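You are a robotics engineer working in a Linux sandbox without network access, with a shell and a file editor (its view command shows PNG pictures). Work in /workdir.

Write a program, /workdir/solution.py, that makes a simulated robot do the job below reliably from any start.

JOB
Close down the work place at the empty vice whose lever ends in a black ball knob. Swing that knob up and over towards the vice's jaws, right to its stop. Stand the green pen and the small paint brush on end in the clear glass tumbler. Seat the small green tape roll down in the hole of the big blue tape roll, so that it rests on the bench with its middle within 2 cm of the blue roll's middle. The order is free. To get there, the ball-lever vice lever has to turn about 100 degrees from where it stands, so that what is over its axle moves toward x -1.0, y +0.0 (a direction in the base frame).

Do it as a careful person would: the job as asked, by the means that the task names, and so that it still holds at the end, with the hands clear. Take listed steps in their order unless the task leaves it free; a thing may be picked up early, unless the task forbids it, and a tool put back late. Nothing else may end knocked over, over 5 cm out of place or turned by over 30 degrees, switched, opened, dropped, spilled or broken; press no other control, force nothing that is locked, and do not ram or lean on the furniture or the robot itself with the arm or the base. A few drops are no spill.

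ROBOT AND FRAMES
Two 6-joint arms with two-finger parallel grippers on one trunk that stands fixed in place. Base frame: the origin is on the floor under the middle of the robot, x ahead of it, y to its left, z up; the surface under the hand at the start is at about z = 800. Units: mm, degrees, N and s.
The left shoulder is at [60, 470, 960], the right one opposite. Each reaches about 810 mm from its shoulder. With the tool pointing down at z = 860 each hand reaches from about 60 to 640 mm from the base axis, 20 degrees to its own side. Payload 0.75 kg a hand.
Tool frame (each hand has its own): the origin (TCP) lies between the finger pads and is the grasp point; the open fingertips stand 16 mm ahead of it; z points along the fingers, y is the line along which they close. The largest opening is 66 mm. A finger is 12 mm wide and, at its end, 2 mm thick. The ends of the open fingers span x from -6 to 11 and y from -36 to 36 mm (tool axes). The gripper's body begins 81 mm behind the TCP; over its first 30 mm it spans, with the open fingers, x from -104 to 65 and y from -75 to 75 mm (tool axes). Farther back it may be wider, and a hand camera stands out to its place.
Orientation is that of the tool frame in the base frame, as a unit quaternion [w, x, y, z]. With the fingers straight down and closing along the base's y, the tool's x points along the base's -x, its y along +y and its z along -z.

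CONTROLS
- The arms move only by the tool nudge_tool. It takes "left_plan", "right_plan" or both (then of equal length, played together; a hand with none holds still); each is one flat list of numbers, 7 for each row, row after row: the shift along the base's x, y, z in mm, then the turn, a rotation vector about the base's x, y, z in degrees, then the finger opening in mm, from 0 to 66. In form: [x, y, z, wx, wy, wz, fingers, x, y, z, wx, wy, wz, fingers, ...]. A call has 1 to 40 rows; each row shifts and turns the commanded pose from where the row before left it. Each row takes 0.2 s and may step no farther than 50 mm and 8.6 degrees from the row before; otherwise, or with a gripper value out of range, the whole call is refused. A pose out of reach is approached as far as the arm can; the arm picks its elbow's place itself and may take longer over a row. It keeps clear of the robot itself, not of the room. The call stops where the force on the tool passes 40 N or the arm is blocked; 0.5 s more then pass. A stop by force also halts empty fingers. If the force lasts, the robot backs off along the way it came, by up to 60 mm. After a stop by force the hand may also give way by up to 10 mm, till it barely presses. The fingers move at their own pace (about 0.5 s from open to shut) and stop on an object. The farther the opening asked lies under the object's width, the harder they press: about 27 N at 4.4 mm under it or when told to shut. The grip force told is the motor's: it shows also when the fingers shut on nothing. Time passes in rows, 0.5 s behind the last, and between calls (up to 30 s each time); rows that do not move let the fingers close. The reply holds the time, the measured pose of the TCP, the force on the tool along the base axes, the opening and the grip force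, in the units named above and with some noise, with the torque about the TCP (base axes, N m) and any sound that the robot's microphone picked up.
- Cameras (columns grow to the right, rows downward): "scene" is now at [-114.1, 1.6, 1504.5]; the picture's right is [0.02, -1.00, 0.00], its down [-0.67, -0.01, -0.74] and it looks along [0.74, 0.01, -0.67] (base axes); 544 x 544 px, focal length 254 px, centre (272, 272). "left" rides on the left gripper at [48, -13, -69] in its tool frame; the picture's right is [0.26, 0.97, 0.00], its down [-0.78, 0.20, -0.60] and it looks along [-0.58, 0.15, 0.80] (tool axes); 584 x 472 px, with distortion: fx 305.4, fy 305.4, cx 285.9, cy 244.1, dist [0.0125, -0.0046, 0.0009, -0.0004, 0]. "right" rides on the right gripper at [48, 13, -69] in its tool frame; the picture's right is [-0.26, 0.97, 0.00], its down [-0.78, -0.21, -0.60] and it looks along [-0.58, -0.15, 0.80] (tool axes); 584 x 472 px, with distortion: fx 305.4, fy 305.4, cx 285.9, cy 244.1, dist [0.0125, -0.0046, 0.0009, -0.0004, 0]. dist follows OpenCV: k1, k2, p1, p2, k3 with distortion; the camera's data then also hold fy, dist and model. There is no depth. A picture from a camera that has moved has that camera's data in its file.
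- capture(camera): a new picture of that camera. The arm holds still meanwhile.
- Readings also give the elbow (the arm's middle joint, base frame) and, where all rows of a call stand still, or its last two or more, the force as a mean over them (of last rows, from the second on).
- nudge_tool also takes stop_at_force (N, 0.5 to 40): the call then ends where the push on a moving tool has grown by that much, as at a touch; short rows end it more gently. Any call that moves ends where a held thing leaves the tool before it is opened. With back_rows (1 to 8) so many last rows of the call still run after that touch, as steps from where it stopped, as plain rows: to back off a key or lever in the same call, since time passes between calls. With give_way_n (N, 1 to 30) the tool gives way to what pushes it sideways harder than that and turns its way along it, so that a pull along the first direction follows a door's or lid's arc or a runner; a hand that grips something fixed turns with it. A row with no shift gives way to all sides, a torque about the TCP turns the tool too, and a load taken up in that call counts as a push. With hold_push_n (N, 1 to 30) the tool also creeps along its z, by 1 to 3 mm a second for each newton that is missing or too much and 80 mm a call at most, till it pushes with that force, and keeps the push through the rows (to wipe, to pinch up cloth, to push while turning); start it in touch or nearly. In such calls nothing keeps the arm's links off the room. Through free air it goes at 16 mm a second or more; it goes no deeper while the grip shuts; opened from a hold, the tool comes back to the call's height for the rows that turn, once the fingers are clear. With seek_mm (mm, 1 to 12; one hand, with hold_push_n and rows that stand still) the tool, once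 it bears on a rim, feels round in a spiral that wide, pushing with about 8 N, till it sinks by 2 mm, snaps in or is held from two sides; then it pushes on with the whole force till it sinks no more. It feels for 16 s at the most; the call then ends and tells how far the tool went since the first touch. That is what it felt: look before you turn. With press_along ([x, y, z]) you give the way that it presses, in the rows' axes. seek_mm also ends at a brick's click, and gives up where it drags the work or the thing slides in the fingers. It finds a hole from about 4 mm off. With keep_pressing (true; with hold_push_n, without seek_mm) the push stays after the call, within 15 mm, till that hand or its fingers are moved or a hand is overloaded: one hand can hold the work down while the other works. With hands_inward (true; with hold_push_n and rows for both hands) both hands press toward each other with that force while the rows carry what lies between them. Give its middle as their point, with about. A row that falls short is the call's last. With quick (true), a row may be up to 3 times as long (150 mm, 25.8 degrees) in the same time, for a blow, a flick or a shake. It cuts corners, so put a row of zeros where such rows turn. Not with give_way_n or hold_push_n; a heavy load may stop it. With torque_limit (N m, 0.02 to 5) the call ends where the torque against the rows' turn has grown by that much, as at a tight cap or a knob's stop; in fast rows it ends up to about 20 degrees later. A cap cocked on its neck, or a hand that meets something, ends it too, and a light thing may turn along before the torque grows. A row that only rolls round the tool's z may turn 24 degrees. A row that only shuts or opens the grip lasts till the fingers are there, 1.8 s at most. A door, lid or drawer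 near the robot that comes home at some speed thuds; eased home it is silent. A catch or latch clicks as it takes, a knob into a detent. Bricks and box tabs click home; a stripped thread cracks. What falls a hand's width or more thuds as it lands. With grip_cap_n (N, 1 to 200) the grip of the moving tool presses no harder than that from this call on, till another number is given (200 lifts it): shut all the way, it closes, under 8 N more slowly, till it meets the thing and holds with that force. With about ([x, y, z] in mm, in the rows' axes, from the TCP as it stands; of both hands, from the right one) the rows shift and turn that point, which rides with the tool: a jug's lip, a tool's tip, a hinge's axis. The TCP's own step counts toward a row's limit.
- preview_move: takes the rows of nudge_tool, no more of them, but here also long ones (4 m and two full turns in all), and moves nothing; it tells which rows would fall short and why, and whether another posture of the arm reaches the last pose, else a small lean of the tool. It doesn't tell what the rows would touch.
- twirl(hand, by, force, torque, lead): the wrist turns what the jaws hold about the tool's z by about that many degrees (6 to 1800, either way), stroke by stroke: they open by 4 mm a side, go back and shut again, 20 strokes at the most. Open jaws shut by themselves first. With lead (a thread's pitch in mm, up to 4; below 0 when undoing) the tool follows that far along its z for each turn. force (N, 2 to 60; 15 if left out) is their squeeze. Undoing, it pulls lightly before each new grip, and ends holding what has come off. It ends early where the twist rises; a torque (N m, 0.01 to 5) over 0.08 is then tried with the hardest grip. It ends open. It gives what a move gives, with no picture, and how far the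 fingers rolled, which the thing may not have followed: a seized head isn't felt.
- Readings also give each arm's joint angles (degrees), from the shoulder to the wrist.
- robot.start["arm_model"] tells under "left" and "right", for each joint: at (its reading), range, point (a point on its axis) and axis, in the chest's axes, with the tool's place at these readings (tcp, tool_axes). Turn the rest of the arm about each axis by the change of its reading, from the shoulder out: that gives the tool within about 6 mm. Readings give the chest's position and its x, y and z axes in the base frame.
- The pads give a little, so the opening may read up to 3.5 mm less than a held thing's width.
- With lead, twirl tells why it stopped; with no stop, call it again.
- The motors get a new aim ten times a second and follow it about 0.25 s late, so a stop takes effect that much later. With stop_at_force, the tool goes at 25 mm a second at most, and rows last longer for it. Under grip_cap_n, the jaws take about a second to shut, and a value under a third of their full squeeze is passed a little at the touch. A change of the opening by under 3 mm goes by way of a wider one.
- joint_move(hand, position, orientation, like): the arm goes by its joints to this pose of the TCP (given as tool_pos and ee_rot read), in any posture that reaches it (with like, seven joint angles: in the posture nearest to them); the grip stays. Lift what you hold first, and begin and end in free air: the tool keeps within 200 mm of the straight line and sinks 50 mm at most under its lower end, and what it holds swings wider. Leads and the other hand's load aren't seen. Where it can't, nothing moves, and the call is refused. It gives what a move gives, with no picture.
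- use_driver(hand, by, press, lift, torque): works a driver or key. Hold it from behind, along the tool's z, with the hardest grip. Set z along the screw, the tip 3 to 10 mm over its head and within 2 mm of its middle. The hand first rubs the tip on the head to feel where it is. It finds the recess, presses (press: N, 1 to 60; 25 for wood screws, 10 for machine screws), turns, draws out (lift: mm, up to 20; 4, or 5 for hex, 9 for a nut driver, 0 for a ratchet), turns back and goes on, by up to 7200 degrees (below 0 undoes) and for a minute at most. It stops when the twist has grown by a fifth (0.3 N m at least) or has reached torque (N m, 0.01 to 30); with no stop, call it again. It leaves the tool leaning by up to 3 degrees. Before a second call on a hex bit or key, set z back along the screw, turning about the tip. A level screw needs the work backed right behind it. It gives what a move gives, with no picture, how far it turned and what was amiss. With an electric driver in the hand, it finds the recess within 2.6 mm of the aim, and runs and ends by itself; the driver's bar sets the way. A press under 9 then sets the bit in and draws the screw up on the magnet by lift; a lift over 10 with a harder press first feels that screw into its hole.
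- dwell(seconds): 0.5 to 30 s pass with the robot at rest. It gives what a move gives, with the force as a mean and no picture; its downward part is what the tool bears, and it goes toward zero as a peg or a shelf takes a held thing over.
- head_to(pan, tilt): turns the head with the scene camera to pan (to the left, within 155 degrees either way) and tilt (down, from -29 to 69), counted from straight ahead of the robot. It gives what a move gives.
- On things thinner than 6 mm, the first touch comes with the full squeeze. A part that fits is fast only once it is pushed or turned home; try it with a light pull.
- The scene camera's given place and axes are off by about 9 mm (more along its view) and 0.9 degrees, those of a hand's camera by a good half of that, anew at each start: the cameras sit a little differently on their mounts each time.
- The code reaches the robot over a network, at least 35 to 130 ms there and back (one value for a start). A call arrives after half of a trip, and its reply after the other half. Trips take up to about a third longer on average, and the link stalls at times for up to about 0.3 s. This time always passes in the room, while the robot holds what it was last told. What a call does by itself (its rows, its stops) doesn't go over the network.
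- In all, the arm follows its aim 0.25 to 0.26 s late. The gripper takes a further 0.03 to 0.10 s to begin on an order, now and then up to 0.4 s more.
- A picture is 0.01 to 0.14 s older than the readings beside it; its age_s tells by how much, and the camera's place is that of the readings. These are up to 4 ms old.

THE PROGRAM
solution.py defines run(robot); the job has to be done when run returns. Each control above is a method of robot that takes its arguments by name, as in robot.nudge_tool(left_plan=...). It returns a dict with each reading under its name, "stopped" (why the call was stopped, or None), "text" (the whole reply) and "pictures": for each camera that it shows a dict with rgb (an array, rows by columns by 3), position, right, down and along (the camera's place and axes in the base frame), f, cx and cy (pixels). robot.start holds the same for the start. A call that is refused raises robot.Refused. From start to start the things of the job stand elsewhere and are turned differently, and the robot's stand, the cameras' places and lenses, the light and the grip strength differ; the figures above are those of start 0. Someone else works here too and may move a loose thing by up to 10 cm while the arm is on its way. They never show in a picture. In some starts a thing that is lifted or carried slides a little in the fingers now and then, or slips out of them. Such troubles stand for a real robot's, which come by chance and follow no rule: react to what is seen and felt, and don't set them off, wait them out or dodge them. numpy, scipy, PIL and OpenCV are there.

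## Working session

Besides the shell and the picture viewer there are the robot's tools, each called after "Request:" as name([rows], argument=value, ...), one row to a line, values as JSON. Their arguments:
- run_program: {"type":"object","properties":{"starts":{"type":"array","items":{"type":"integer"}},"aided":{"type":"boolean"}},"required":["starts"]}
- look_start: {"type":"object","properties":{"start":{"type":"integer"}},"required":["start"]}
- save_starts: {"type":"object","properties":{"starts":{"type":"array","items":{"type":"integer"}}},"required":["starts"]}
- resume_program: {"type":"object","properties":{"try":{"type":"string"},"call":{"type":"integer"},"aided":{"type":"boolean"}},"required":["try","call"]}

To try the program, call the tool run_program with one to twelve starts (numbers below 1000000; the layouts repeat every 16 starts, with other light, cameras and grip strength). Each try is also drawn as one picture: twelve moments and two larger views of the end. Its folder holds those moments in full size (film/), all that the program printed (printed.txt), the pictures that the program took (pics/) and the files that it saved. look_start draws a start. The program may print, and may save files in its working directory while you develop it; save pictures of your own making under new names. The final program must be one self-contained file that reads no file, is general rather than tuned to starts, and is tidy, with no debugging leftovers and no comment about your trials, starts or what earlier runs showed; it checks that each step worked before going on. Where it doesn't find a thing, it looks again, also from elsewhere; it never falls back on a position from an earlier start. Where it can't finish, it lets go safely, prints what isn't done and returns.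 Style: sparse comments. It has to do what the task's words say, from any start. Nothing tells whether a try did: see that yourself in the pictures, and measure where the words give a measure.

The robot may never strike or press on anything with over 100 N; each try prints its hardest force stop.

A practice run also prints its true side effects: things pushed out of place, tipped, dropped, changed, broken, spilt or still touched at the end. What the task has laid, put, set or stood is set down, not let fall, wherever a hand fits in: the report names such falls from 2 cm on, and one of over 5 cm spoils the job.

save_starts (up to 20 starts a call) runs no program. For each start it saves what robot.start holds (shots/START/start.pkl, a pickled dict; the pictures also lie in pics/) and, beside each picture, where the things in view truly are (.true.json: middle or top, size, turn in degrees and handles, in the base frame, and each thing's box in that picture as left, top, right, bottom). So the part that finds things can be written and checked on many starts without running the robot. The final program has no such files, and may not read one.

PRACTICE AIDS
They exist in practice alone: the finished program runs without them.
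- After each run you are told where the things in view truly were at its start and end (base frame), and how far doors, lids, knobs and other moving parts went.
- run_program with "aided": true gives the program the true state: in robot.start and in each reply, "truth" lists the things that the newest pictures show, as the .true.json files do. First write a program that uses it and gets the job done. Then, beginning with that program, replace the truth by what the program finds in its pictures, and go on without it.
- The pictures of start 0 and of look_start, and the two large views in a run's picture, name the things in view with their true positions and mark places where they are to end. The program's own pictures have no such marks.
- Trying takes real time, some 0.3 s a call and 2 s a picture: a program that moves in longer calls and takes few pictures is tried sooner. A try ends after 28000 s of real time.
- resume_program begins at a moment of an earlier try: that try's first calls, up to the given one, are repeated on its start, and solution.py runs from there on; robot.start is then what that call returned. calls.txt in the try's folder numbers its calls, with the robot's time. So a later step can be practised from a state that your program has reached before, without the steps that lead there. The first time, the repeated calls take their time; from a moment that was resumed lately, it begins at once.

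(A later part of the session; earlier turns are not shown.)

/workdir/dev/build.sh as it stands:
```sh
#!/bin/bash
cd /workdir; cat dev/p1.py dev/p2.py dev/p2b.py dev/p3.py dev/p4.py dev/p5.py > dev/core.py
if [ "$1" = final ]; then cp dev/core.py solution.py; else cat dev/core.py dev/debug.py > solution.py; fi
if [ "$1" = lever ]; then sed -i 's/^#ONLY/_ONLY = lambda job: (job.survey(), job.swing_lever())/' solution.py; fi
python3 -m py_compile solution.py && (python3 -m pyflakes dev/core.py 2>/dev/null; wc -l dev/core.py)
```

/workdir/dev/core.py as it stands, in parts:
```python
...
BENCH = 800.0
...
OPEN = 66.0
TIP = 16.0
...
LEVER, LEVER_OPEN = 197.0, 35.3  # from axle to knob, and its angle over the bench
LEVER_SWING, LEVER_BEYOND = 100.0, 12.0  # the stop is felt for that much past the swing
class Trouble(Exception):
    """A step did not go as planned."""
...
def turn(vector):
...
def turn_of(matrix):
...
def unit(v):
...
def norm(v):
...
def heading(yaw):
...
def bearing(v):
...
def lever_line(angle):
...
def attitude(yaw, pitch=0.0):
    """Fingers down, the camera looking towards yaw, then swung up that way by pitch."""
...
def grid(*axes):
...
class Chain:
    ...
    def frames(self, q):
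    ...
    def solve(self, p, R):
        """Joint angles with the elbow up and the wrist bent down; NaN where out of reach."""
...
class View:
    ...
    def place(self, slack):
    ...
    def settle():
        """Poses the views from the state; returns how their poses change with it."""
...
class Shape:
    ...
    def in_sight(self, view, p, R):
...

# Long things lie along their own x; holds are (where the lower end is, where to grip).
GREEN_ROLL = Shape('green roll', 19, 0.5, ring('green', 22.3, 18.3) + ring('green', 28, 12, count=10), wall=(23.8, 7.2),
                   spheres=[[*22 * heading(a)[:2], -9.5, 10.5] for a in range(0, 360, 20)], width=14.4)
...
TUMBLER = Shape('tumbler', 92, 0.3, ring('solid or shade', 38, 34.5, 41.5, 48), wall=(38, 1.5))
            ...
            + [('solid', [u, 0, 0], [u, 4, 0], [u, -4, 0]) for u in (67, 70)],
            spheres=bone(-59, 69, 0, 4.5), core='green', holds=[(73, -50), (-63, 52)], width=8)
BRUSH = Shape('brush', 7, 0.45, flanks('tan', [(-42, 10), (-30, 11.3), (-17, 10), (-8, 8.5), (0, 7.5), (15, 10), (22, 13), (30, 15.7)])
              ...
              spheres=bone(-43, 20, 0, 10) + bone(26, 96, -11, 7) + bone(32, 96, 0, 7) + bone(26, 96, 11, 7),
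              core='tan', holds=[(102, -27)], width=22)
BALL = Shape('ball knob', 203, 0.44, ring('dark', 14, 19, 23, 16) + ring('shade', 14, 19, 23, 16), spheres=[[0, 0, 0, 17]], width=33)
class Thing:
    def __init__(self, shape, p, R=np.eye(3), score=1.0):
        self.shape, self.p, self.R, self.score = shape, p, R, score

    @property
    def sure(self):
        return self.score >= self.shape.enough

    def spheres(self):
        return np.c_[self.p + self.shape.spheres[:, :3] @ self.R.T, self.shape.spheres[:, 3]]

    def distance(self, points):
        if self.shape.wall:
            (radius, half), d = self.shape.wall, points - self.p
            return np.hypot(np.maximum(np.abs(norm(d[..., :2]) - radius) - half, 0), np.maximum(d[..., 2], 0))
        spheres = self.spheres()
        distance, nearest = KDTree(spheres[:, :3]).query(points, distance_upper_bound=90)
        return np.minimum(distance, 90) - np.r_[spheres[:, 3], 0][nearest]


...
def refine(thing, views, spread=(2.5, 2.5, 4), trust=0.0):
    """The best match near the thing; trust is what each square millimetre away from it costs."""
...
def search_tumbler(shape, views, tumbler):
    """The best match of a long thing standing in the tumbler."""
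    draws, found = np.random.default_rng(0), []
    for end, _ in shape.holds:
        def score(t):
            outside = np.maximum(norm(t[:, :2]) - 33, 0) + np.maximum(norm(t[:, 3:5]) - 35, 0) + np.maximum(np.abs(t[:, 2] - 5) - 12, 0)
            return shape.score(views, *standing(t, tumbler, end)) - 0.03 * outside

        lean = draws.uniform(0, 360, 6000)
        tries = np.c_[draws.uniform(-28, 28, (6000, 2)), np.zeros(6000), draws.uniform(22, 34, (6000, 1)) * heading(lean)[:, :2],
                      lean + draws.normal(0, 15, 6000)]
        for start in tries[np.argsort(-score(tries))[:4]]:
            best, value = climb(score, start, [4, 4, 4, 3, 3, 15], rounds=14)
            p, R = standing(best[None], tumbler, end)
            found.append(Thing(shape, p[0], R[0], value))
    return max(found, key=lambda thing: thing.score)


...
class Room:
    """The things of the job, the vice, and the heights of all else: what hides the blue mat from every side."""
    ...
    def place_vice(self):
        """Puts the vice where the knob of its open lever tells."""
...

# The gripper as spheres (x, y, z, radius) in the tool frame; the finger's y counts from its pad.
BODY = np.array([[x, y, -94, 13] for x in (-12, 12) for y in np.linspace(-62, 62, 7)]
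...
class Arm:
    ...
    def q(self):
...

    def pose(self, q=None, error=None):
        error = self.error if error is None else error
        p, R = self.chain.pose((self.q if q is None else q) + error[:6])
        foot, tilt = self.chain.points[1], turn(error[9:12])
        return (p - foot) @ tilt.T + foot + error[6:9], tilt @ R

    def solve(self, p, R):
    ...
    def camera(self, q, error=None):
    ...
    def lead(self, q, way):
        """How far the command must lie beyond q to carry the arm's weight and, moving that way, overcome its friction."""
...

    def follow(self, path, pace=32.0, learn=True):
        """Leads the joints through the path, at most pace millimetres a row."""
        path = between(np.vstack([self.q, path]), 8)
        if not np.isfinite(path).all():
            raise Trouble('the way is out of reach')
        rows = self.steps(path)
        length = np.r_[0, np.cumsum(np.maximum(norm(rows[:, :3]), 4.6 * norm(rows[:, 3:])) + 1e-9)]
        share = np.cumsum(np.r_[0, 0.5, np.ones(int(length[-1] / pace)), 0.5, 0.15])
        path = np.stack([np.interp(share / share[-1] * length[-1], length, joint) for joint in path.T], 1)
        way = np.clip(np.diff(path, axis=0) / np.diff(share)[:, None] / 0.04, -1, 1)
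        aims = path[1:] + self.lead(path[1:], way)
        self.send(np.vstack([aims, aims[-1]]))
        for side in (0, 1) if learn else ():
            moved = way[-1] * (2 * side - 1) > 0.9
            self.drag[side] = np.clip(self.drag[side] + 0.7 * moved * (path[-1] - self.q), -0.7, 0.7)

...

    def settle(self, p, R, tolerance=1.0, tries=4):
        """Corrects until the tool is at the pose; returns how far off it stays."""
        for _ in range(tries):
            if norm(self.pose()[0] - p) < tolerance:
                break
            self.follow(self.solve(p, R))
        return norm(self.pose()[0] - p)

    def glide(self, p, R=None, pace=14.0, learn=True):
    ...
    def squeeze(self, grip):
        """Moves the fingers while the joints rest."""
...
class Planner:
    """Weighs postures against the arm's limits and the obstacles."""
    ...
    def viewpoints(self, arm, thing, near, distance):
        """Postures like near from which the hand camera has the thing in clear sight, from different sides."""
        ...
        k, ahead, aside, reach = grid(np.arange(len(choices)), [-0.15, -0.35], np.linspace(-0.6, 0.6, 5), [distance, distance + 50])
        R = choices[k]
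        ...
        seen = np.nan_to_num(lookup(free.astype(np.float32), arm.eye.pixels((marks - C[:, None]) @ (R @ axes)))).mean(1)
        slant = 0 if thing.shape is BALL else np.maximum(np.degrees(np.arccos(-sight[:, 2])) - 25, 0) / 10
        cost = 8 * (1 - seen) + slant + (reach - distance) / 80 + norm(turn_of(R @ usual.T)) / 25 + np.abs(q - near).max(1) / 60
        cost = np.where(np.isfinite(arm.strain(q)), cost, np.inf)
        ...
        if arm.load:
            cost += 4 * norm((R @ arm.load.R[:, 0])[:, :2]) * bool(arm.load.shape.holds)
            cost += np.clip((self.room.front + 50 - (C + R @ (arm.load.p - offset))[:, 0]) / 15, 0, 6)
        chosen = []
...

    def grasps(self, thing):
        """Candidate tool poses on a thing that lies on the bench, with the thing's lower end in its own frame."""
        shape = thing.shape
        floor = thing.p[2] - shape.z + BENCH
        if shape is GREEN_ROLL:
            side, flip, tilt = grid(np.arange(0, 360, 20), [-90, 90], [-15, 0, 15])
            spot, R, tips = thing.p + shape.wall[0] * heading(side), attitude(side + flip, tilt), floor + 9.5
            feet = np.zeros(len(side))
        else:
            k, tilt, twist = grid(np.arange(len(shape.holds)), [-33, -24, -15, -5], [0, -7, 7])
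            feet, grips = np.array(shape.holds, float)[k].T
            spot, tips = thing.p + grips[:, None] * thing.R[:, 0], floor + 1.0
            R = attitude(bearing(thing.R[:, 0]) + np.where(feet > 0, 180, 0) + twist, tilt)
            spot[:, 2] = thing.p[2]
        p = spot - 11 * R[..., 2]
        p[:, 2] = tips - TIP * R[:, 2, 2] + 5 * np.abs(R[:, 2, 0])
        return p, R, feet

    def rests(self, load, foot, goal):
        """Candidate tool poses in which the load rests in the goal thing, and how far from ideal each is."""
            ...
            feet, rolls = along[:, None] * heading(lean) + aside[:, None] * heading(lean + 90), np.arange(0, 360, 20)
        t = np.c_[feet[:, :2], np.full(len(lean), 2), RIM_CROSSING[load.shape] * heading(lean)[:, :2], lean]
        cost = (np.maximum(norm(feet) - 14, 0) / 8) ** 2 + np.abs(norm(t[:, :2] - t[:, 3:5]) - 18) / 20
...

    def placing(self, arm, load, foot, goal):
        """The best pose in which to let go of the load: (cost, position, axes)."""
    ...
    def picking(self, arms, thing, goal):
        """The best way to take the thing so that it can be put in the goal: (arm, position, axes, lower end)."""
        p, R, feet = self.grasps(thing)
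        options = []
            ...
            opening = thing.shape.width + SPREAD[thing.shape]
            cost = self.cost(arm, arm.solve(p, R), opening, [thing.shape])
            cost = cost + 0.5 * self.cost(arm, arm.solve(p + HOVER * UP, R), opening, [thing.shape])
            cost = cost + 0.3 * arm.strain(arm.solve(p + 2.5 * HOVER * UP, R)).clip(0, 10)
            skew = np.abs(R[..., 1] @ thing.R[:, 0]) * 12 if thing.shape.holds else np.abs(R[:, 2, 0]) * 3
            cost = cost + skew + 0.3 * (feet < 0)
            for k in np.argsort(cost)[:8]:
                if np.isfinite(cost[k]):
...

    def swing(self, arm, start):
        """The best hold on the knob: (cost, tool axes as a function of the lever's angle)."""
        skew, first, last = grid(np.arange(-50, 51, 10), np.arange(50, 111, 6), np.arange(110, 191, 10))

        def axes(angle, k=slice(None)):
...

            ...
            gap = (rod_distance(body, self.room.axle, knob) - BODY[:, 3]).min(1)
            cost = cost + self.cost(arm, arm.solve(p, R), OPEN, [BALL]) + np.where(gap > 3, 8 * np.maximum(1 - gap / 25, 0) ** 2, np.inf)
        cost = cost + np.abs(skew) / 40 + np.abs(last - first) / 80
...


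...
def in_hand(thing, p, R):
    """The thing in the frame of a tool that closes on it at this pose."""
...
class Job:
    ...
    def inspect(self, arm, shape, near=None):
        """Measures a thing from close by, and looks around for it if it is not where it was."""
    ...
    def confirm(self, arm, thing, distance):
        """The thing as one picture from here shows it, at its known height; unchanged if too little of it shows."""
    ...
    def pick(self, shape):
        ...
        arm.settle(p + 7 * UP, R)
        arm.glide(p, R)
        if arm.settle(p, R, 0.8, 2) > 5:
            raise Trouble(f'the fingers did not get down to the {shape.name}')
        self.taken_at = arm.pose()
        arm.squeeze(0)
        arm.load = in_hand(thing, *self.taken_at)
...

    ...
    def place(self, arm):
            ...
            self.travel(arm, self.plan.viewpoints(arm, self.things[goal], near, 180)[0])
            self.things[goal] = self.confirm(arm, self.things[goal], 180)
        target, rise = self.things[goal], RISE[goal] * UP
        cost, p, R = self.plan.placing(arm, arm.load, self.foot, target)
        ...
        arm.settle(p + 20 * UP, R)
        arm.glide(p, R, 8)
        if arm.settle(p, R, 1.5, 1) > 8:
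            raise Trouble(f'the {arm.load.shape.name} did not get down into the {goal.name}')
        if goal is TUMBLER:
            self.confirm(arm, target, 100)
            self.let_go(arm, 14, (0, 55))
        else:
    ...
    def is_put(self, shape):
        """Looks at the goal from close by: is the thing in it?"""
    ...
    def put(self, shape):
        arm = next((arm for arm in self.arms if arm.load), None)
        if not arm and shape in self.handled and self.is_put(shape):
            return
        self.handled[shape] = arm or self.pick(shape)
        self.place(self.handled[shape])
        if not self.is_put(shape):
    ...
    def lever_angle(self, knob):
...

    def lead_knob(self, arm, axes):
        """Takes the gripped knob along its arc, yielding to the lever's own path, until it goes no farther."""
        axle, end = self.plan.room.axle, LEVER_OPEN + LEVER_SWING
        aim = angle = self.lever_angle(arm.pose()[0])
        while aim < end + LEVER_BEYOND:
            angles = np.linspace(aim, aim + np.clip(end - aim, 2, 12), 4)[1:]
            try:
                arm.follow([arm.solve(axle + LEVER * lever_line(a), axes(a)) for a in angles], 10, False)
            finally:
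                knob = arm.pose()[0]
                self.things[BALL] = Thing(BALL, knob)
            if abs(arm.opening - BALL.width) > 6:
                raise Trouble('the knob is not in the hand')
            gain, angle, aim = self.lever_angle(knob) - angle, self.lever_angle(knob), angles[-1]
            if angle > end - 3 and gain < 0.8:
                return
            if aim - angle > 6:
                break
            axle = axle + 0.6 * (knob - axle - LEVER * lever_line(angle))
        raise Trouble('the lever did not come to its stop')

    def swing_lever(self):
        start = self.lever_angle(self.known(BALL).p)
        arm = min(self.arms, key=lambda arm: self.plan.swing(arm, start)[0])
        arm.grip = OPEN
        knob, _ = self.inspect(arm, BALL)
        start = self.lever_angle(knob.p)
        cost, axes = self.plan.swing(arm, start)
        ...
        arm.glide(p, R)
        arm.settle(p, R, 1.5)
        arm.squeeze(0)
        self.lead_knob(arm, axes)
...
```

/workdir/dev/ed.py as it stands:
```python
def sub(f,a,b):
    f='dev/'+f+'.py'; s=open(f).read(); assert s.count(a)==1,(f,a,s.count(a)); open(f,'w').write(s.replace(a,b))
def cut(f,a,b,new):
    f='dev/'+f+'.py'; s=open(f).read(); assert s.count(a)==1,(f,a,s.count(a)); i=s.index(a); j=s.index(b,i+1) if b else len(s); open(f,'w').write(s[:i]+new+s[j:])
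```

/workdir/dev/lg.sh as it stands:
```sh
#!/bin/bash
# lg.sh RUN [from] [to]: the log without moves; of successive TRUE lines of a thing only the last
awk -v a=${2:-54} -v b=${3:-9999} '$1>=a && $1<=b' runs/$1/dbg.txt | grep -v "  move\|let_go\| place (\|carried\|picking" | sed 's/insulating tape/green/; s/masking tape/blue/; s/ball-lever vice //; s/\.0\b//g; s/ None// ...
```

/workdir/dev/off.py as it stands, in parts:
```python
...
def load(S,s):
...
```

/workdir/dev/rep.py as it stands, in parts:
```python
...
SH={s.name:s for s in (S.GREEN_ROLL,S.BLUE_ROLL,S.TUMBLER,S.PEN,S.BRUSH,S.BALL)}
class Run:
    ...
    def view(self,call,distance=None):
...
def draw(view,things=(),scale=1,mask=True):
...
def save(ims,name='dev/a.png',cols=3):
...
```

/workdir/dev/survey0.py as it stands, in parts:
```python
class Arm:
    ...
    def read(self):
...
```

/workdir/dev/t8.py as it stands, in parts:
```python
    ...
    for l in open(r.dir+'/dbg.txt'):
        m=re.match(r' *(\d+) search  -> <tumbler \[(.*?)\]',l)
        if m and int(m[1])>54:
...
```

```bash
cd /workdir
c=$(grep -m1 STOPPED runs/013_start4/dbg.txt | awk '{print $1}'); awk -v a=$((c-6)) -v b=$((c+3)) '$1>=a && $1<=b' runs/013_start4/dbg.txt | sed 's/  */ /g' | cut -c1-120; echo; c=$(grep -m1 STOPPED runs/013_start7/dbg.txt | awk '{print $1}'); awk -v a=$((c-4)) -v b=$((c+2)) '$1>=a && $1<=b' runs/013_start7/dbg.txt | sed 's/  */ /g' | cut -c1-120; echo; grep -A22 "squeeze (0,) o 3[0-9]" runs/013_start2/dbg.txt | grep move | head -5 | sed 's/  */ /g' | cut -c1-120
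```

```text
302 move l [ 684. 122. 1029.] err [ 1. -0.6 0.8] dq [ 0 3 -7 7 1 -11] F [ 21 -16 -2] o 66.1 t 489.7
303 confirm -> <ball knob [ 729.8 116. 1010.4] ax[100 0 0] s0.53>
304 move l [ 731. 116. 1009.] err [ 0.7 0.5 -1.3] dq [ 0 4 -6 4 3 -17] F [-26 20 1] o 66.1 t 491.9
305 move l [ 729. 115. 1004.] err [-0.7 -1.1 -6.1] dq [ 1 0 10 -11 -5 11] F [-5 4 -8] o 66.1 t 493.3
306 move l [ 730. 115. 1010.] err [-0.1 -1. -0.5] dq [ 0 1 -2 2 -1 -5] F [-1 1 -7] o 66.1 t 494.6
307 squeeze (0,) o 32.5 gf 30.7 shift [0.2 1.3 4.6]
308 STOPPED stopped in row 3 (left hand): the force on the tool passed its limit at 40 N (the readings are from after th
308 TRUE ball-lever vice lever [619.0, 113.0, 926.0] None None None 98.3
308 move l [ 727. 116. 1019.] err [ 26.3 1.3 -24.6] dq [ -12 88 -115 21 13 -17] F [-30 23 -2] o 32.5 t 497.4
308 swing_lever RAISED Trouble('the left arm stopped: stopped in row 3 (left hand): the force on the tool passed its lim
309 TRUE ball-lever vice lever [619.0, 113.0, 926.0] None None None 98.4
310 squeeze (57.5,) o 57.4 gf 0.0 shift [ 0.7 0.4 -3.8]
311 move l [ 673. 124. 1038.] err [ 0.8 -1.1 2.2] dq [ 0 1 -6 5 0 -4] F [ 23 -17 -2] o 57.4 t 502.4

106 move r [ 231. -258. 824.] err [ 0.3 -0.5 0.6] dq [ 0 -1 2 -11 1 7] F [1 2 5] o 44.0 t 184.9
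107 move r [ 231. -258. 817.] err [0.1 0.1 1.1] dq [ 1 -3 0 5 2 -11] F [ -8 -11 12] o 43.4 t 186.3
108 move r [ 231. -257. 817.] err [0.4 0.8 1. ] dq [ 1 -1 0 -4 2 4] F [ -7 -10 14] o 44.2 t 187.6
109 move r [ 231. -257. 817.] err [0.4 0.8 0.9] dq [ 0 -1 -1 1 1 -3] F [-13 -8 16] o 44.2 t 189.1
110 STOPPED stopped in row 1 (right hand): the force on the tool passed its limit at 47 N (the readings are from after t
110 TRUE paint brush [285.0, -234.0, 806.0] 0 24.0 [800.0, 812.0] None
110 pick RAISED Trouble('the right arm stopped: stopped in row 1 (right hand): the force on the tool passed its limit at
112 squeeze (64.8,) o 64.4 gf 0.2 shift [0.1 1.7 1. ]

211 move r [ 713. -83. 1032.] err [-0.5 2.2 -3.7] dq [ 2 2 2 1 -4 5] F [33 15 -7] o 30.8 t 370.7
212 move r [ 681. -83. 1057.] err [ 1.4 0.6 -2.3] dq [ 1 4 -3 -3 -4 -1] F [14 9 -6] o 30.8 t 373.1
213 move r [ 644. -83. 1074.] err [ 2.2 0.5 -2.9] dq [ 1 4 -1 -2 -7 -6] F [33 17 0] o 30.8 t 375.3
214 move r [ 604. -83. 1082.] err [ 2.5 0.3 -2.3] dq [ 1 4 0 -1 -8 0] F [30 16 2] o 30.8 t 377.5
215 move r [ 563. -83. 1082.] err [ 2.1 0.1 -1.6] dq [ 0 2 2 2 -8 3] F [23 15 0] o 30.6 t 379.7
```

```bash
cd /workdir && cat > dev/t10.py <<'E'
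from rep import *
import re
r=Run('013_start4'); a=r.arms['left']; print(a.chain.low,a.chain.high); P=a.chain.points; print(S.norm(P[2]-P[1]),S.norm(P[4]-P[2]),S.norm(a.chain.tcp-P[4]))
# joint friction from the readings in free air after moves
for run in ('013_start4','013_start2','013_start6','013_start7','013_start0'):
    r=Run(run); L=open(r.dir+'/dbg.txt').read().split('\n')
    c=[int(l.split()[0]) for l in L if 'confirm  -> <ball' in l][0]; v=r.info[c]; print(run,v['side'],v['q'].round(), end=' ')
    T=[]
    for l in L:
        m=re.match(r' *(\d+) +move (.).*F \[(.*?)\]',l)
        if m and int(m[1])+1 in r.info and r.info[int(m[1])+1]['side']==v['side']:
            arm=r.arms[v['side']]; p,R,ax,pt=arm.chain.frames(r.info[int(m[1])+1]['q']); F=np.array(m[3].split(),float)
            T.append((ax*np.cross(pt[4]-pt,F)).sum(1)[:3]/1000)
    print('|torque| median',np.median(np.abs(T),0),'max',np.abs(T).max(0))
E
python3 dev/t10.py
```

```text
[-175. -104.    2. -175. -105. -175.] [175.  70. 178. 175. 126. 175.]
305.8630412455876 299.97123195946705 199.71285912106285
013_start4 left [ 36.  43.  56. -63.  27.  79.] |torque| median [0.46 2.49 1.71] max [1.26 4.98 2.98]
013_start2 right [ 23.  46.  58.  97.  22. -58.] |torque| median [0.25 2.08 2.18] max [1.06 3.89 4.02]
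013_start6 left [ 35.  43.  57. -63.  27.  80.] |torque| median [0.33 2.86 1.75] max [1.15 5.45 2.88]
013_start7 left [ 20.  43.  59.  77.  27. -47.] |torque| median [0.39 2.05 1.82] max [1.1  3.87 2.67]
013_start0 left [ 21.  43.  64. 103.  25. -73.] |torque| median [0.35 2.12 1.87] max [0.99 3.82 2.67]
```

```bash
cd /workdir && awk '$1>=100 && $1<=130' runs/013_start7/dbg.txt | grep -v "TRUE\|HAND\|STOP\|RAISED" | sed 's/  */ /g; s/dq \[[^]]*\]//' | cut -c1-100; grep -h -B3 "squeeze (0,) o \(2[0-4]\|[5-9]\)\." runs/013_start[01246]/dbg.txt | grep -v "TRUE\|--" | grep -B1 squeeze | grep move | sed 's/  */ /g; s/dq \[[^]]*\]//' | cut -c1-70 | head -24
```

```text
101 move r [ 290. -286. 906.] err [-1.9 -1.3 -2.1]  F [-8 -4 -1] o 66.1 t 179.0
102 search -> <brush [ 261. -245.3 805.9] ax[92 40 0] s0.81>
102 picking -> (right [ 230.8 -258.5 816.1] # 102.00)
103 move r [ 233. -259. 856.] err [ 1.8 -1. 0. ]  F [0 0 6] o 44.0 t 181.6
104 move r [ 230. -257. 857.] err [-0.5 1.3 1. ]  F [ 6 11 -4] o 44.0 t 183.0
105 confirm -> <brush [ 261. -244.7 805.9] ax[92 40 0] s0.80>
106 move r [ 231. -258. 824.] err [ 0.3 -0.5 0.6]  F [1 2 5] o 44.0 t 184.9
107 move r [ 231. -258. 817.] err [0.1 0.1 1.1]  F [ -8 -11 12] o 43.4 t 186.3
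108 move r [ 231. -257. 817.] err [0.4 0.8 1. ]  F [ -7 -10 14] o 44.2 t 187.6
109 move r [ 231. -257. 817.] err [0.4 0.8 0.9]  F [-13 -8 16] o 44.2 t 189.1
112 squeeze (64.8,) o 64.4 gf 0.2 shift [0.1 1.7 1. ]
113 move r [ 232. -256. 858.] err [-1.5 1.1 -0. ]  F [ 3 1 -10] o 64.4 t 194.4
113 picking -> (right [ 230.8 -258.5 816.1] # 102.00)
114 move r [ 243. -250. 907.] err [-1.3 1.9 0.1]  F [ 2 3 -11] o 64.4 t 196.3
116 move r [ 291. -284. 903.] err [-0.4 -0.9 -3.1]  F [-9 -6 -2] o 64.4 t 198.3
118 move r [ 262. -153. 895.] err [-2.8 1.4 -0.8]  F [ -3 -12 0] o 64.4 t 201.6
119 search -> <brush [ 261.4 -244.7 805.2] ax[92 40 0] s0.79>
119 picking -> (right [ 231.2 -257.9 815.4] # 102.00)
120 move r [ 232. -257. 857.] err [0.3 0.5 1.3]  F [ 4 11 -4] o 44.5 t 205.6
121 confirm -> <brush [ 261.1 -244.5 805.2] ax[92 40 0] s0.80>
122 move r [ 228. -257. 821.] err [-2.6 0.6 -1.8]  F [ 2 -2 5] o 44.5 t 207.5
123 move r [ 233. -257. 823.] err [1.7 0.6 0.7]  F [-1 3 -7] o 44.5 t 208.9
124 move r [ 232. -257. 823.] err [0.7 0.6 0.7]  F [ 4 9 -5] o 44.5 t 210.2
125 move r [ 231. -257. 822.] err [-0.1 0.7 -0. ]  F [-1 2 2] o 44.5 t 211.6
126 move r [ 232. -258. 817.] err [ 0.7 -0.2 1.9]  F [-2 0 8] o 44.5 t 213.0
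127 move r [ 232. -258. 817.] err [ 0.6 -0.2 1.9]  F [-3 -1 7] o 44.5 t 214.4
128 move r [ 232. -258. 817.] err [ 0.6 -0.2 1.9]  F [-3 0 7] o 44.5 t 215.7
129 squeeze (0,) o 20.7 gf 23.8 shift [-0.9 -0.9 0.2]
130 move r [ 231. -258. 862.] err [0.2 0.6 4. ]  F [ 3 1 -11] o 20.7 t 219.3
137 move r [ 307. -332. 817.] err [-0.5 -0.5 -0.2]  F [-1 -1 5] o 44.0
162 move r [ 367. -291. 821.] err [2.3 1.1 1.9]  F [-12 -10 4] o 44.0 
193 move r [ 363. -161. 816.] err [ 0. -0.4 -0.7]  F [0 2 7] o 32.0 t 
114 move r [ 313. -327. 820.] err [0.7 0.4 0.3]  F [-8 -6 4] o 43.9 t 
169 move r [463. -91. 818.] err [-0.8 -0.9 0.1]  F [-18 -16 8] o 31.5 
137 move r [ 480. -382. 818.] err [-0.1 -0.2 -0.2]  F [13 1 0] o 44.0 
175 move r [ 423. -311. 817.] err [-0.7 -0.5 -0.5]  F [ 6 2 -3] o 31.6
115 move r [ 258. -255. 818.] err [-2.5 0.4 -1.1]  F [1 0 0] o 44.1 t 
152 move r [474. -98. 821.] err [-0.2 -0.3 -0.7]  F [-22 -20 0] o 31.6
115 move r [ 274. -270. 816.] err [ 0.1 -0.3 0.6]  F [ 0 -3 5] o 44.0 
153 move r [ 475. -188. 820.] err [-0.5 -0.7 0.4]  F [10 5 -6] o 31.6 
```

```bash
cd /workdir && for s in 1 4 2 6; do echo == $s; dev/lg.sh 013_start$s | grep -i "tumbler\|pick (" | grep -v "place RAISED\|search_tumbler" | sed 's/Trouble//; s/search -> <tumbler/S/; s/confirm -> <tumbler/C/' | head -14 | cut -c1-60; done; cat > dev/t6.py <<'E'
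from rep import *
import re
ims=[]
for s,n in ((1,2),(4,2),(2,1),(6,1)):
    r=Run(f'013_start{s}'); k=0
    for l in open(r.dir+'/dbg.txt'):
        m=re.match(r' *(\d+) (search|confirm)  -> <tumbler \[(.*?)\]',l)
        if m: p=np.array(m[3].split(),float)
        if "confirm RAISED Trouble('the tumbler" in l and k<n:
            k+=1; c=int(l.split()[0]); v=r.view(c); t=S.Thing(S.TUMBLER,p); f=S.refine(t,[v],(2,2,1e-3),0.002)
            print(s,c,'share %.2f'%t.shape.in_sight(v,t.p,t.R),f.p-p,round(f.score,2),v.rgb.shape); ims.append(draw(v,[t])[:330])
save(ims)
E
python3 dev/t6.py
```

```text
== 1
 79 pick (green roll) -> left
102 S [ 300.9 -102.5 893.2] s0.86>
103 TRUE tumbler [294, -162, 846] 0 63 [800, 892]
117 pick (brush) -> right
120 confirm RAISED ('the tumbler has moved')
126 S [255.7 -94.7 894.5] s0.16>
132 S [ 299.8 -157.1 890.4] s0.71>
138 S [ 300.4 -156.6 893.9] s0.64>
142 TRUE tumbler [295, -162, 846] 0 64 [800, 892]
143 TRUE tumbler [296, -162, 846] 0 64 [800, 892]
145 C [ 301.9 -162.7 893.9] s0.49>
153 S [ 302.5 -157.9 893.1] s0.71>
172 pick (pen) -> right
174 C [ 303.7 -157.2 893.1] s0.54>
== 4
 74 pick (green roll) -> left
 98 S [309.2 -6.8 894.7] s0.85>
118 pick (brush) -> right
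120 C [309.1 -6.9 894.7] s0.64>
127 C [311.1 -8.1 894.7] s0.77>
135 S [308.9 -7. 894.6] s0.74>
155 pick (pen) -> right
157 C [310. -6.4 894.6] s0.79>
166 confirm RAISED ('the tumbler has moved')
173 S [307.5 2.1 890.4] s0.14>
179 S [308.3 -6.9 893.1] s0.32>
185 S [308.6 -8.5 895.4] s0.20>
191 S [308.3 -7.4 893.5] s0.36>
197 S [308.7 -8.6 895.3] s0.20>
== 2
100 pick (green roll) -> left
121 S [ 247.9 -239.2 893.1] s0.87>
140 pick (brush) -> right
142 confirm RAISED ('the tumbler has moved')
148 S [ 248.5 -238.7 894. ] s0.32>
154 C [ 247.1 -236.4 894. ] s0.27>
162 S [ 247.7 -238.8 893.5] s0.43>
178 pick (pen) -> right
180 C [ 246.1 -239.5 893.5] s0.48>
187 C [ 247.7 -240.5 893.5] s0.55>
195 S [ 247.5 -239.4 893.4] s0.69>
== 6
 79 pick (green roll) -> left
104 S [297.1 -12.2 892.4] s0.84>
118 pick (brush) -> right
120 C [297.5 -10.6 892.4] s0.75>
128 C [299.6 -13.3 892.4] s0.56>
136 S [296.3 -12. 893.5] s0.78>
156 pick (pen) -> right
158 C [294.2 -9.4 893.5] s0.37>
165 confirm RAISED ('the tumbler has moved')
172 S [296.2 -12. 896.3] s0.38>
178 C [294.9 -12.2 896.3] s0.42>
186 S [294.9 -11.2 895. ] s0.70>
1 120 share 1.00 [ 1.89 -2.08  0.  ] 0.08 (472, 584, 3)
1 181 share 0.38 [ 1.75 -0.77  0.  ] 0.11 (472, 584, 3)
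4 166 share 0.65 [-2.15 -0.65 -0.  ] 0.18 (472, 584, 3)
4 218 share 0.46 [ 2.61 -1.27 -0.  ] 0.04 (472, 584, 3)
2 142 share 0.90 [-0.71  1.24  0.  ] 0.13 (472, 584, 3)
6 165 share 0.38 [5.31 0.7  0.  ] 0.04 (472, 584, 3)
```

View /workdir/dev/a.png

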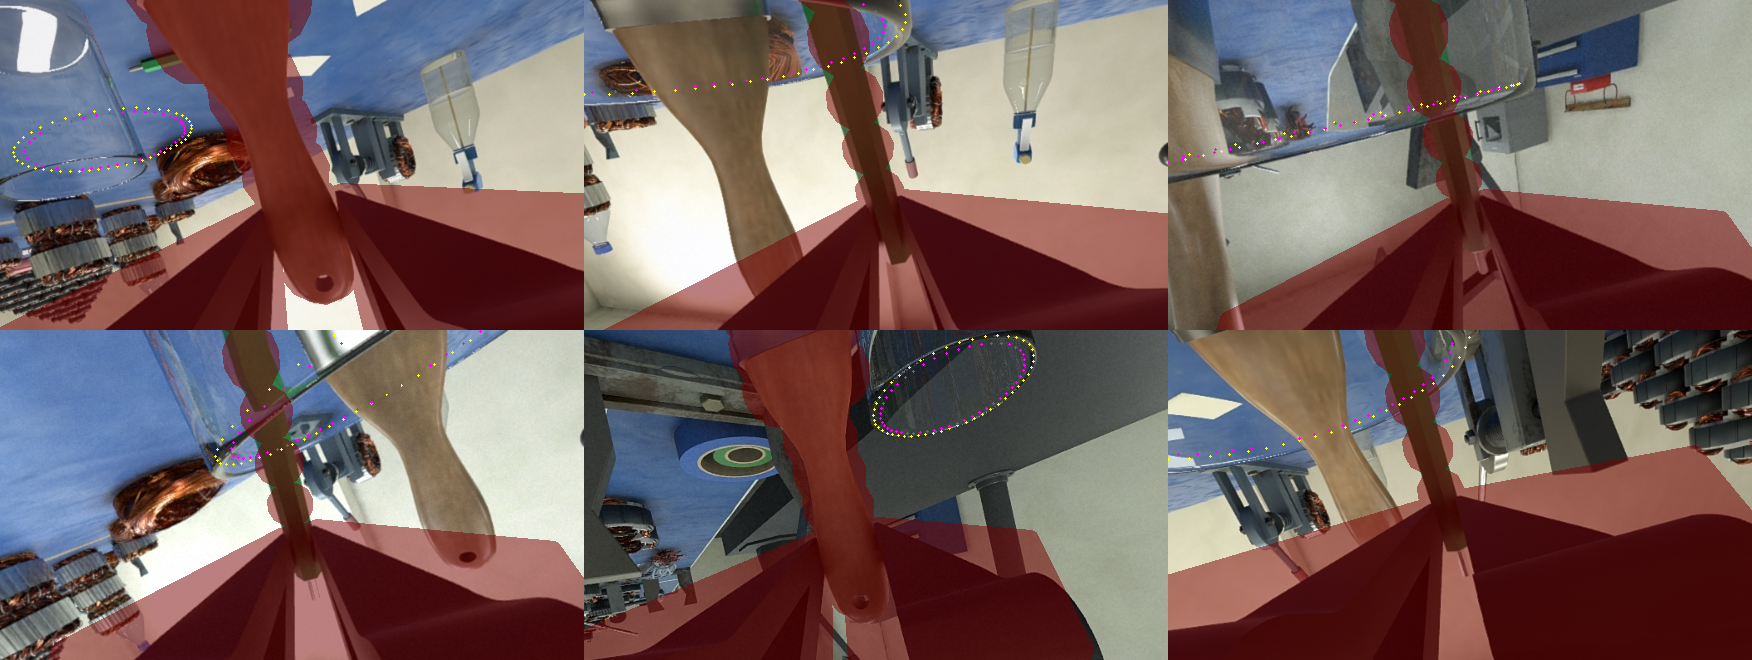

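```bash
cd /workdir
for s in 1 2 4 6 7; do echo -n "== $s: "; grep "HAND\|let_go" runs/013_start$s/dbg.txt | awk '/let_go/{print "  " substr(last,1,90)} /HAND/{last=$0}' | sed 's/  */ /g; s/HAND//; s/true \[[^]]*\]//' | tr '\n' '|'; echo; done; dev/lg.sh 013_start0 100 175 | grep -v "search -> <tumbler" | sed 's/true \[[^]]*\]//; s/stopped in row//' | cut -c1-75
```

```text
== 1:  87  green roll  pitch 51 len 25 model pitch 81 len 24| 144  brush  pitch 15 len 55 model pitch 7 len 49| 251  pen  pitch 5 len 58 model pitch 2 len 50|
== 2:  106  green roll  pitch 40 len 25 model pitch 63 len 24| 153  brush  pitch 22 len 56 model pitch 20 len 51| 186  pen  pitch 37 len 57 model pitch 34 len 53|
== 4:  83  green roll  pitch 79 len 23 model pitch 91 len 25| 126  brush  pitch 35 len 56 model pitch 32 len 52| 288  pen  pitch 13 len 49 model pitch 5 len 44|
== 6:  89  green roll  pitch 62 len 23 model pitch 76 len 25| 127  brush  pitch 35 len 58 model pitch 35 len 51| 177  pen  pitch 12 len 51 model pitch 7 len 50|
== 7:  81  green roll  pitch 66 len 24 model pitch 90 len 24| 146  brush  pitch 33 len 57 model pitch 36 len 52| 182  pen  pitch 39 len 58 model pitch 38 len 55|
101 search -> <brush [ 246.4 -286.2 807.9] ax[-25 -97 0] s0.81>
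104 confirm -> <brush [ 246.6 -286.2 807.9] ax[-25 -97 0] s0.81>
105 TRUE paint brush [308, -390, 806] 0 -95 [800, 812]
112 squeeze (0,) o 0 gf 20.9
113 HAND brush  pitch 53 len 148 model pitch 33 len 52
113 check_load RAISED Trouble('the brush is not in the hand')
113 pick RAISED Trouble('the brush is not in the hand')
114 squeeze (25,) o 25 gf 0.1
120 search -> <brush [ 202.3 -250.9 799.5] ax[ -9 -100 0] s0.18>
126 search -> <brush [ 304.2 -364.3 804.7] ax[ -10 -100 0] s0.88>
132 search -> <brush [ 304.2 -364.5 806.7] ax[-11 -99 0] s0.86>
135 confirm -> <brush [ 303.8 -364.5 806.7] ax[-11 -99 0] s0.79>
138 squeeze (0,) o 20.6 gf 26.6
139 TRUE paint brush [309, -388, 847] 0 -95 [840, 853]
139 HAND brush  pitch 35 len 54 model pitch 34 len 51
140 check_load -> <brush [21.2 -0. 23. ] ax[89 0 45] s0.76>
140 pick (brush) -> right
141 STOPPED  10 (right hand): the held thing left the tool; the commanded p
141 TRUE paint brush [353, -348, 806] 0 -106 [800, 812]
141 HAND brush  pitch 45 len 138 model pitch 28 len 49
141 place RAISED Trouble('the right arm stopped:  10 (right hand): the held
143 squeeze (25,) o 25 gf 0
149 search_tumbler -> <brush [441.1 -41.1 908.8] ax[ -3 37 -93] s0.12>
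149 is_put (brush) -> .
155 search -> <brush [ 355.6 -323.6 809.2] ax[-29 -96 0] s0.90>
157 confirm -> <brush [ 355.3 -323.9 809.2] ax[-30 -95 0] s0.82>
163 TRUE paint brush [354, -348, 806] 2 -107 [799, 813]
163 squeeze (0,) o 20.6 gf 26.9
164 TRUE paint brush [354, -349, 846] 2 -107 [839, 852]
164 HAND brush  pitch 38 len 57 model pitch 36 len 54
165 check_load -> <brush [22. 0.8 28. ] ax[87 3 49] s0.77>
165 pick (brush) -> right
166 STOPPED  23 (right hand): the held thing left the tool; the commanded p
166 TRUE paint brush [459, -116, 806] 179 160 [799, 812]
166 HAND brush  pitch 71 len 191 model pitch 34 len 53
166 place RAISED Trouble('the right arm stopped:  23 (right hand): the held
167 TRUE paint brush [459, -116, 805] 179 160 [799, 812]
168 squeeze (25,) o 25 gf 0
174 search_tumbler -> <brush [390.6 -16.7 895. ] ax[ 63 4 -77] s0.13>
174 is_put (brush) -> .
174 pick RAISED Trouble('no way to reach the brush')
```

```bash
cd /workdir
python3 - <<'E'
import sys; sys.path.insert(0,'dev')
from ed import *
# arms
sub('p3','''# The gripper as spheres''','''COMPLIANCE = np.array([0.18, 0.18, 0.2, 0.6, 0.6, 0.6])  # of the joints, in degrees per N m

# The gripper as spheres''')
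sub('p3','''    def follow(self, path, pace=32.0, learn=True):
        """Leads the joints through the path, at most pace millimetres a row."""''','''    def follow(self, path, pace=32.0, learn=True, push=np.zeros(3)):
        """Leads the joints through the path, at most pace millimetres a row, pushing with that force."""''')
sub('p3','''        aims = path[1:] + self.lead(path[1:], way)
''','''        p, _, axes, points = self.chain.frames(path[1:])
        aims = path[1:] + self.lead(path[1:], way) + COMPLIANCE * (axes * np.cross(p[:, None] - points, push)).sum(-1) / 1000
''')
sub('p3','''    def pose(self, q=None, error=None):''','''    @property
    def force(self):
        return norm(self.reply[self.side + '_ft_force'])

    def pose(self, q=None, error=None):''')
sub('p3','''    def settle(self, p, R, tolerance=1.0, tries=4):''','''    def settle(self, p, R, tolerance=1.0, tries=4, learn=True):''')
sub('p3','''            self.follow(self.solve(p, R))''','''            self.follow(self.solve(p, R), learn=learn)''')
# planner
sub('p4','''            cost += 4 * norm((R @ arm.load.R[:, 0])[:, :2]) * bool(arm.load.shape.holds)
''','')
sub('p4','''np.maximum(np.degrees(np.arccos(-sight[:, 2])) - 25, 0) / 10
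        cost = 8 * (1 - seen) + slant + (reach - distance) / 80 + norm(turn_of(R @ usual.T)) / 25 + np.abs(q - near).max(1) / 60''','''np.maximum(np.degrees(np.arccos(-sight[:, 2])) - 22, 0) ** 2 / 160
        unlike = norm(turn_of(R @ usual.T)) / (50 if thing.shape is TUMBLER else 25) + np.abs(q - near).max(1) / 60
        cost = 8 * (1 - seen) + slant + (reach - distance) / 80 + unlike''')
cut('p4','    def grasps(self','    def rests(','''    def grasps(self, thing):
        """Candidate tool poses on a thing that lies on the bench, its lower end in its own frame, and how poor each hold is."""
        shape = thing.shape
        raised = thing.p[2] - shape.z
        if shape is GREEN_ROLL:
            side, flip, tilt = grid(np.arange(0, 360, 20), [-90, 90], [-15, 0, 15])
            spot, R = thing.p + shape.wall[0] * heading(side), attitude(side + flip, tilt)
            tips, feet, cost = BENCH + raised + 9.5, np.zeros(len(side)), np.abs(tilt) / 20
        else:
            k, tilt, twist, way = grid(np.arange(len(shape.holds)), [-33, -24, -15, -5], [0, -7, 7], [1, -1])
            feet, grips, cost = np.array(shape.holds, float)[k].T
            spot = thing.p + grips[:, None] * thing.R[:, 0]
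            R = attitude(bearing(thing.R[:, 0]) + np.where(feet * way > 0, 180, 0) + twist, way * tilt)
            tips, cost = BENCH + (raised if raised > 5 else min(raised, 0) / 2), cost + np.abs(twist) / 5 + (tilt / 33) ** 2 + 4 * (way < 0)
        p = spot - 11 * R[..., 2]
        p[:, 2] = tips - TIP * R[:, 2, 2] + 5 * np.abs(R[:, 2, 0])
        return p, R, feet, cost

''')
sub('p4','''        p, R, feet = self.grasps(thing)''','''        p, R, feet, poor = self.grasps(thing)''')
sub('p4','''            cost = self.cost(arm, arm.solve(p, R), opening, [thing.shape])
''','''            cost = poor + self.cost(arm, arm.solve(p, R), opening, [thing.shape])
''')
cut('p4','            skew = np.abs(R[..., 1]','            for k in np.argsort','')
sub('p4','np.argsort(cost)[:8]','np.argsort(cost)[:14]')
sub('p4','np.full(len(lean), 2)','np.full(len(lean), 4)')
sub('p4','grid(np.arange(-50, 51, 10), np.arange(50, 111, 6), np.arange(110, 191, 10))','grid(np.arange(-60, 61, 10), np.arange(38, 111, 6), np.arange(100, 191, 10))')
sub('p4','''            cost = cost + self.cost(arm, arm.solve(p, R), OPEN, [BALL]) + np''','''            q = arm.solve(p, R)
            stretch = 0 if back else np.nan_to_num(200 / q[:, 2])
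            cost = cost + stretch + self.cost(arm, q, OPEN, [BALL]) + np''')
sub('p2b','''holds are (where the lower end is, where to grip).''','''holds are (where the lower end is, where to grip, how poor a hold it is).''')
sub('p2b','holds=[(73, -50), (-63, 52)]','holds=[(73, -50, 0), (-63, 52, 0.3)]')
sub('p2b','holds=[(102, -27)]','holds=[(102, -2, 0), (102, -27, 2)]')
sub('p2b','for end, _ in shape.holds:','for end in sorted({hold[0] for hold in shape.holds}):')
# job
sub('p5','''        arm.glide(p, R)
        if arm.settle(p, R, 0.8, 2) > 5:''','''        arm.glide(p, R, learn=False)
        if arm.settle(p, R, 2, 1, False) > 6:''')
sub('p5',"            self.things[goal] = self.confirm(arm, self.things[goal], 180)\n","            self.confirm(arm, self.things[goal], 180)\n")
sub('p5',"            self.confirm(arm, target, 100)\n","")
sub('p5','''        arm.glide(p, R, 8)
        if arm.settle(p, R, 1.5, 1) > 8:''','''        arm.glide(p, R, 8, False)
        if arm.settle(p, R, 2, 1, False) > 9:''')
sub('p5','''        if not arm and shape in self.handled and self.is_put(shape):
            return
''','''        if not arm and shape in self.handled:
            if self.is_put(shape):
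                return
            self.inspect(self.handled[shape], shape)
''')
sub('p5','''        self.taken_at = arm.pose()
''','''        self.handled[shape], self.taken_at = arm, arm.pose()
''')
sub('p5','''        self.handled[shape] = arm or self.pick(shape)
        self.place(self.handled[shape])''','''        self.place(arm or self.pick(shape))''')
sub('p5','tries=5','tries=8')
cut('p5','    def lead_knob','    def swing_lever','''    def lead_knob(self, arm, axes):
        """Takes the gripped knob along its arc, yielding to the lever's own path, until it goes no farther.

        A stretched arm is weak along its length, so it pushes across it for as long as the force reads high."""
        end, knob = LEVER_OPEN + LEVER_SWING, arm.pose()[0]
        aim = angle = self.lever_angle(knob)
        axle, push, stops = knob - LEVER * lever_line(angle), 8.0, 0
        while aim < end + LEVER_BEYOND and aim - angle < 6 and stops < 6:
            angles = np.linspace(aim, aim + np.clip(end - aim, 2, 10), 4)[1:]
            length = unit(knob - arm.chain.points[1])
            force = np.clip((end - aim) / 30, 0, 1) * push * unit(np.cross(length, np.cross(lever_line(aim + 95), length)))
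            try:
                arm.follow([arm.solve(axle + LEVER * lever_line(a), axes(a)) for a in angles], 8, False, force)
                aim, push = angles[-1], np.clip(push + 0.4 * (arm.force - 25), 0, 13)
            except Trouble:
                aim, push, stops = self.lever_angle(arm.pose()[0]), min(push + 4, 16), stops + 1
            knob = arm.pose()[0]
            self.things[BALL] = Thing(BALL, knob)
            if abs(arm.opening - BALL.width) > 7:
                raise Trouble('the knob is not in the hand')
            gain, angle = self.lever_angle(knob) - angle, self.lever_angle(knob)
            if angle > end and gain < 0.8:
                return
            axle = axle + 0.6 * (knob - axle - LEVER * lever_line(angle))
        raise Trouble('the lever did not come to its stop')

''')
sub('p5',"        arm.settle(p, R, 1.5)\n        arm.squeeze(0)","        arm.settle(p, R, 2)\n        arm.squeeze(0)")
E
dev/build.sh; cat > dev/t11.py <<'E'
from rep import *
import re,time
def job(run):
    r=Run(run); things={}
    for l in open(r.dir+'/dbg.txt'):
        m=re.match(r' *(\d+) search  -> <(.*?) \[(.*?)\] ax\[(.*?)\]',l)
        if m and int(m[1])<=53: things[SH[m[2]]]=S.Thing(SH[m[2]],np.array(m[3].split(),float),S.turn(S.bearing(np.array(m[4].split(),float))*S.UP))
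    room=S.Room.__new__(S.Room); room.things=things; room.height=r.d['height']; room.front=222.
    x,y,room.levels=[room.LOW[k]+room.STEP*np.arange(n) for k,n in enumerate(room.SIZE)]; room.ground=np.stack(np.meshgrid(x,y,[0.],indexing='ij'),-1)[:,:,0]; room.place_vice()
    return r,S.Planner(room),things
if __name__=='__main__':
  for s in sys.argv[1:]:
    r,plan,things=job('013_start'+s); arms=list(r.arms.values())
    c,ax,arm=min([(*plan.swing(a,35.3),a) for a in arms],key=lambda t:t[0])
    print(s,'lever',arm.side,round(c,1),'elbow',[int(arm.solve(plan.room.axle+197*S.lever_line(a),ax(a))[2]) for a in (35,50,70,90)],end=' ')
    for sh in (S.BRUSH,):
        t=time.time(); arm,p,R,foot=plan.picking(arms,things[sh],things[S.TUMBLER]); load=S.in_hand(things[sh],p,R); c,p2,R2=plan.placing(arm,load,foot,things[S.TUMBLER])
        arm.load=load; arm.reply=dict(arm.reply,**{arm.side+'_opening':16}); arm.grip=0
        vs=plan.viewpoints(arm,things[S.TUMBLER],arm.solve(p2+110*S.UP,R2),180); arm.load=None
        print(sh.name,'grip %.0f tilt %.0f cost %.1f'%((p-things[sh].p)@things[sh].R[:,0],np.degrees(np.arcsin(R[2,0])),c),'slants',[int(np.degrees(np.arccos(S.unit(arm.camera(q)[0]-things[S.TUMBLER].p)[2]))) for q in vs],'%.1fs'%(time.time()-t))
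E
export OMP_NUM_THREADS=1; python3 dev/t11.py 0 1 2 > /tmp/a.txt & python3 dev/t11.py 4 6 7; wait; cat /tmp/a.txt
```

```text
1362 dev/core.py
4 lever left 24.6 elbow [44, 51, 61, 74] brush grip -6 tilt 24 cost 0.3 slants [28, 23, 33] 0.4s
6 lever left 24.4 elbow [43, 49, 61, 74] brush grip -6 tilt 24 cost 0.3 slants [40, 26, 33] 0.4s
7 lever left 24.9 elbow [42, 48, 60, 73] brush grip -5 tilt 15 cost 0.7 slants [33, 39, 23] 0.4s
0 lever left 25.5 elbow [37, 47, 61, 76] brush grip -6 tilt 24 cost 0.3 slants [25, 31, 31] 0.4s
1 lever left 24.5 elbow [42, 49, 60, 74] brush grip -5 tilt 15 cost 0.7 slants [33, 23, 28] 0.4s
2 lever right 28.3 elbow [35, 43, 56, 71] brush grip -5 tilt 15 cost 0.7 slants [21, 24, 35] 0.4s
```

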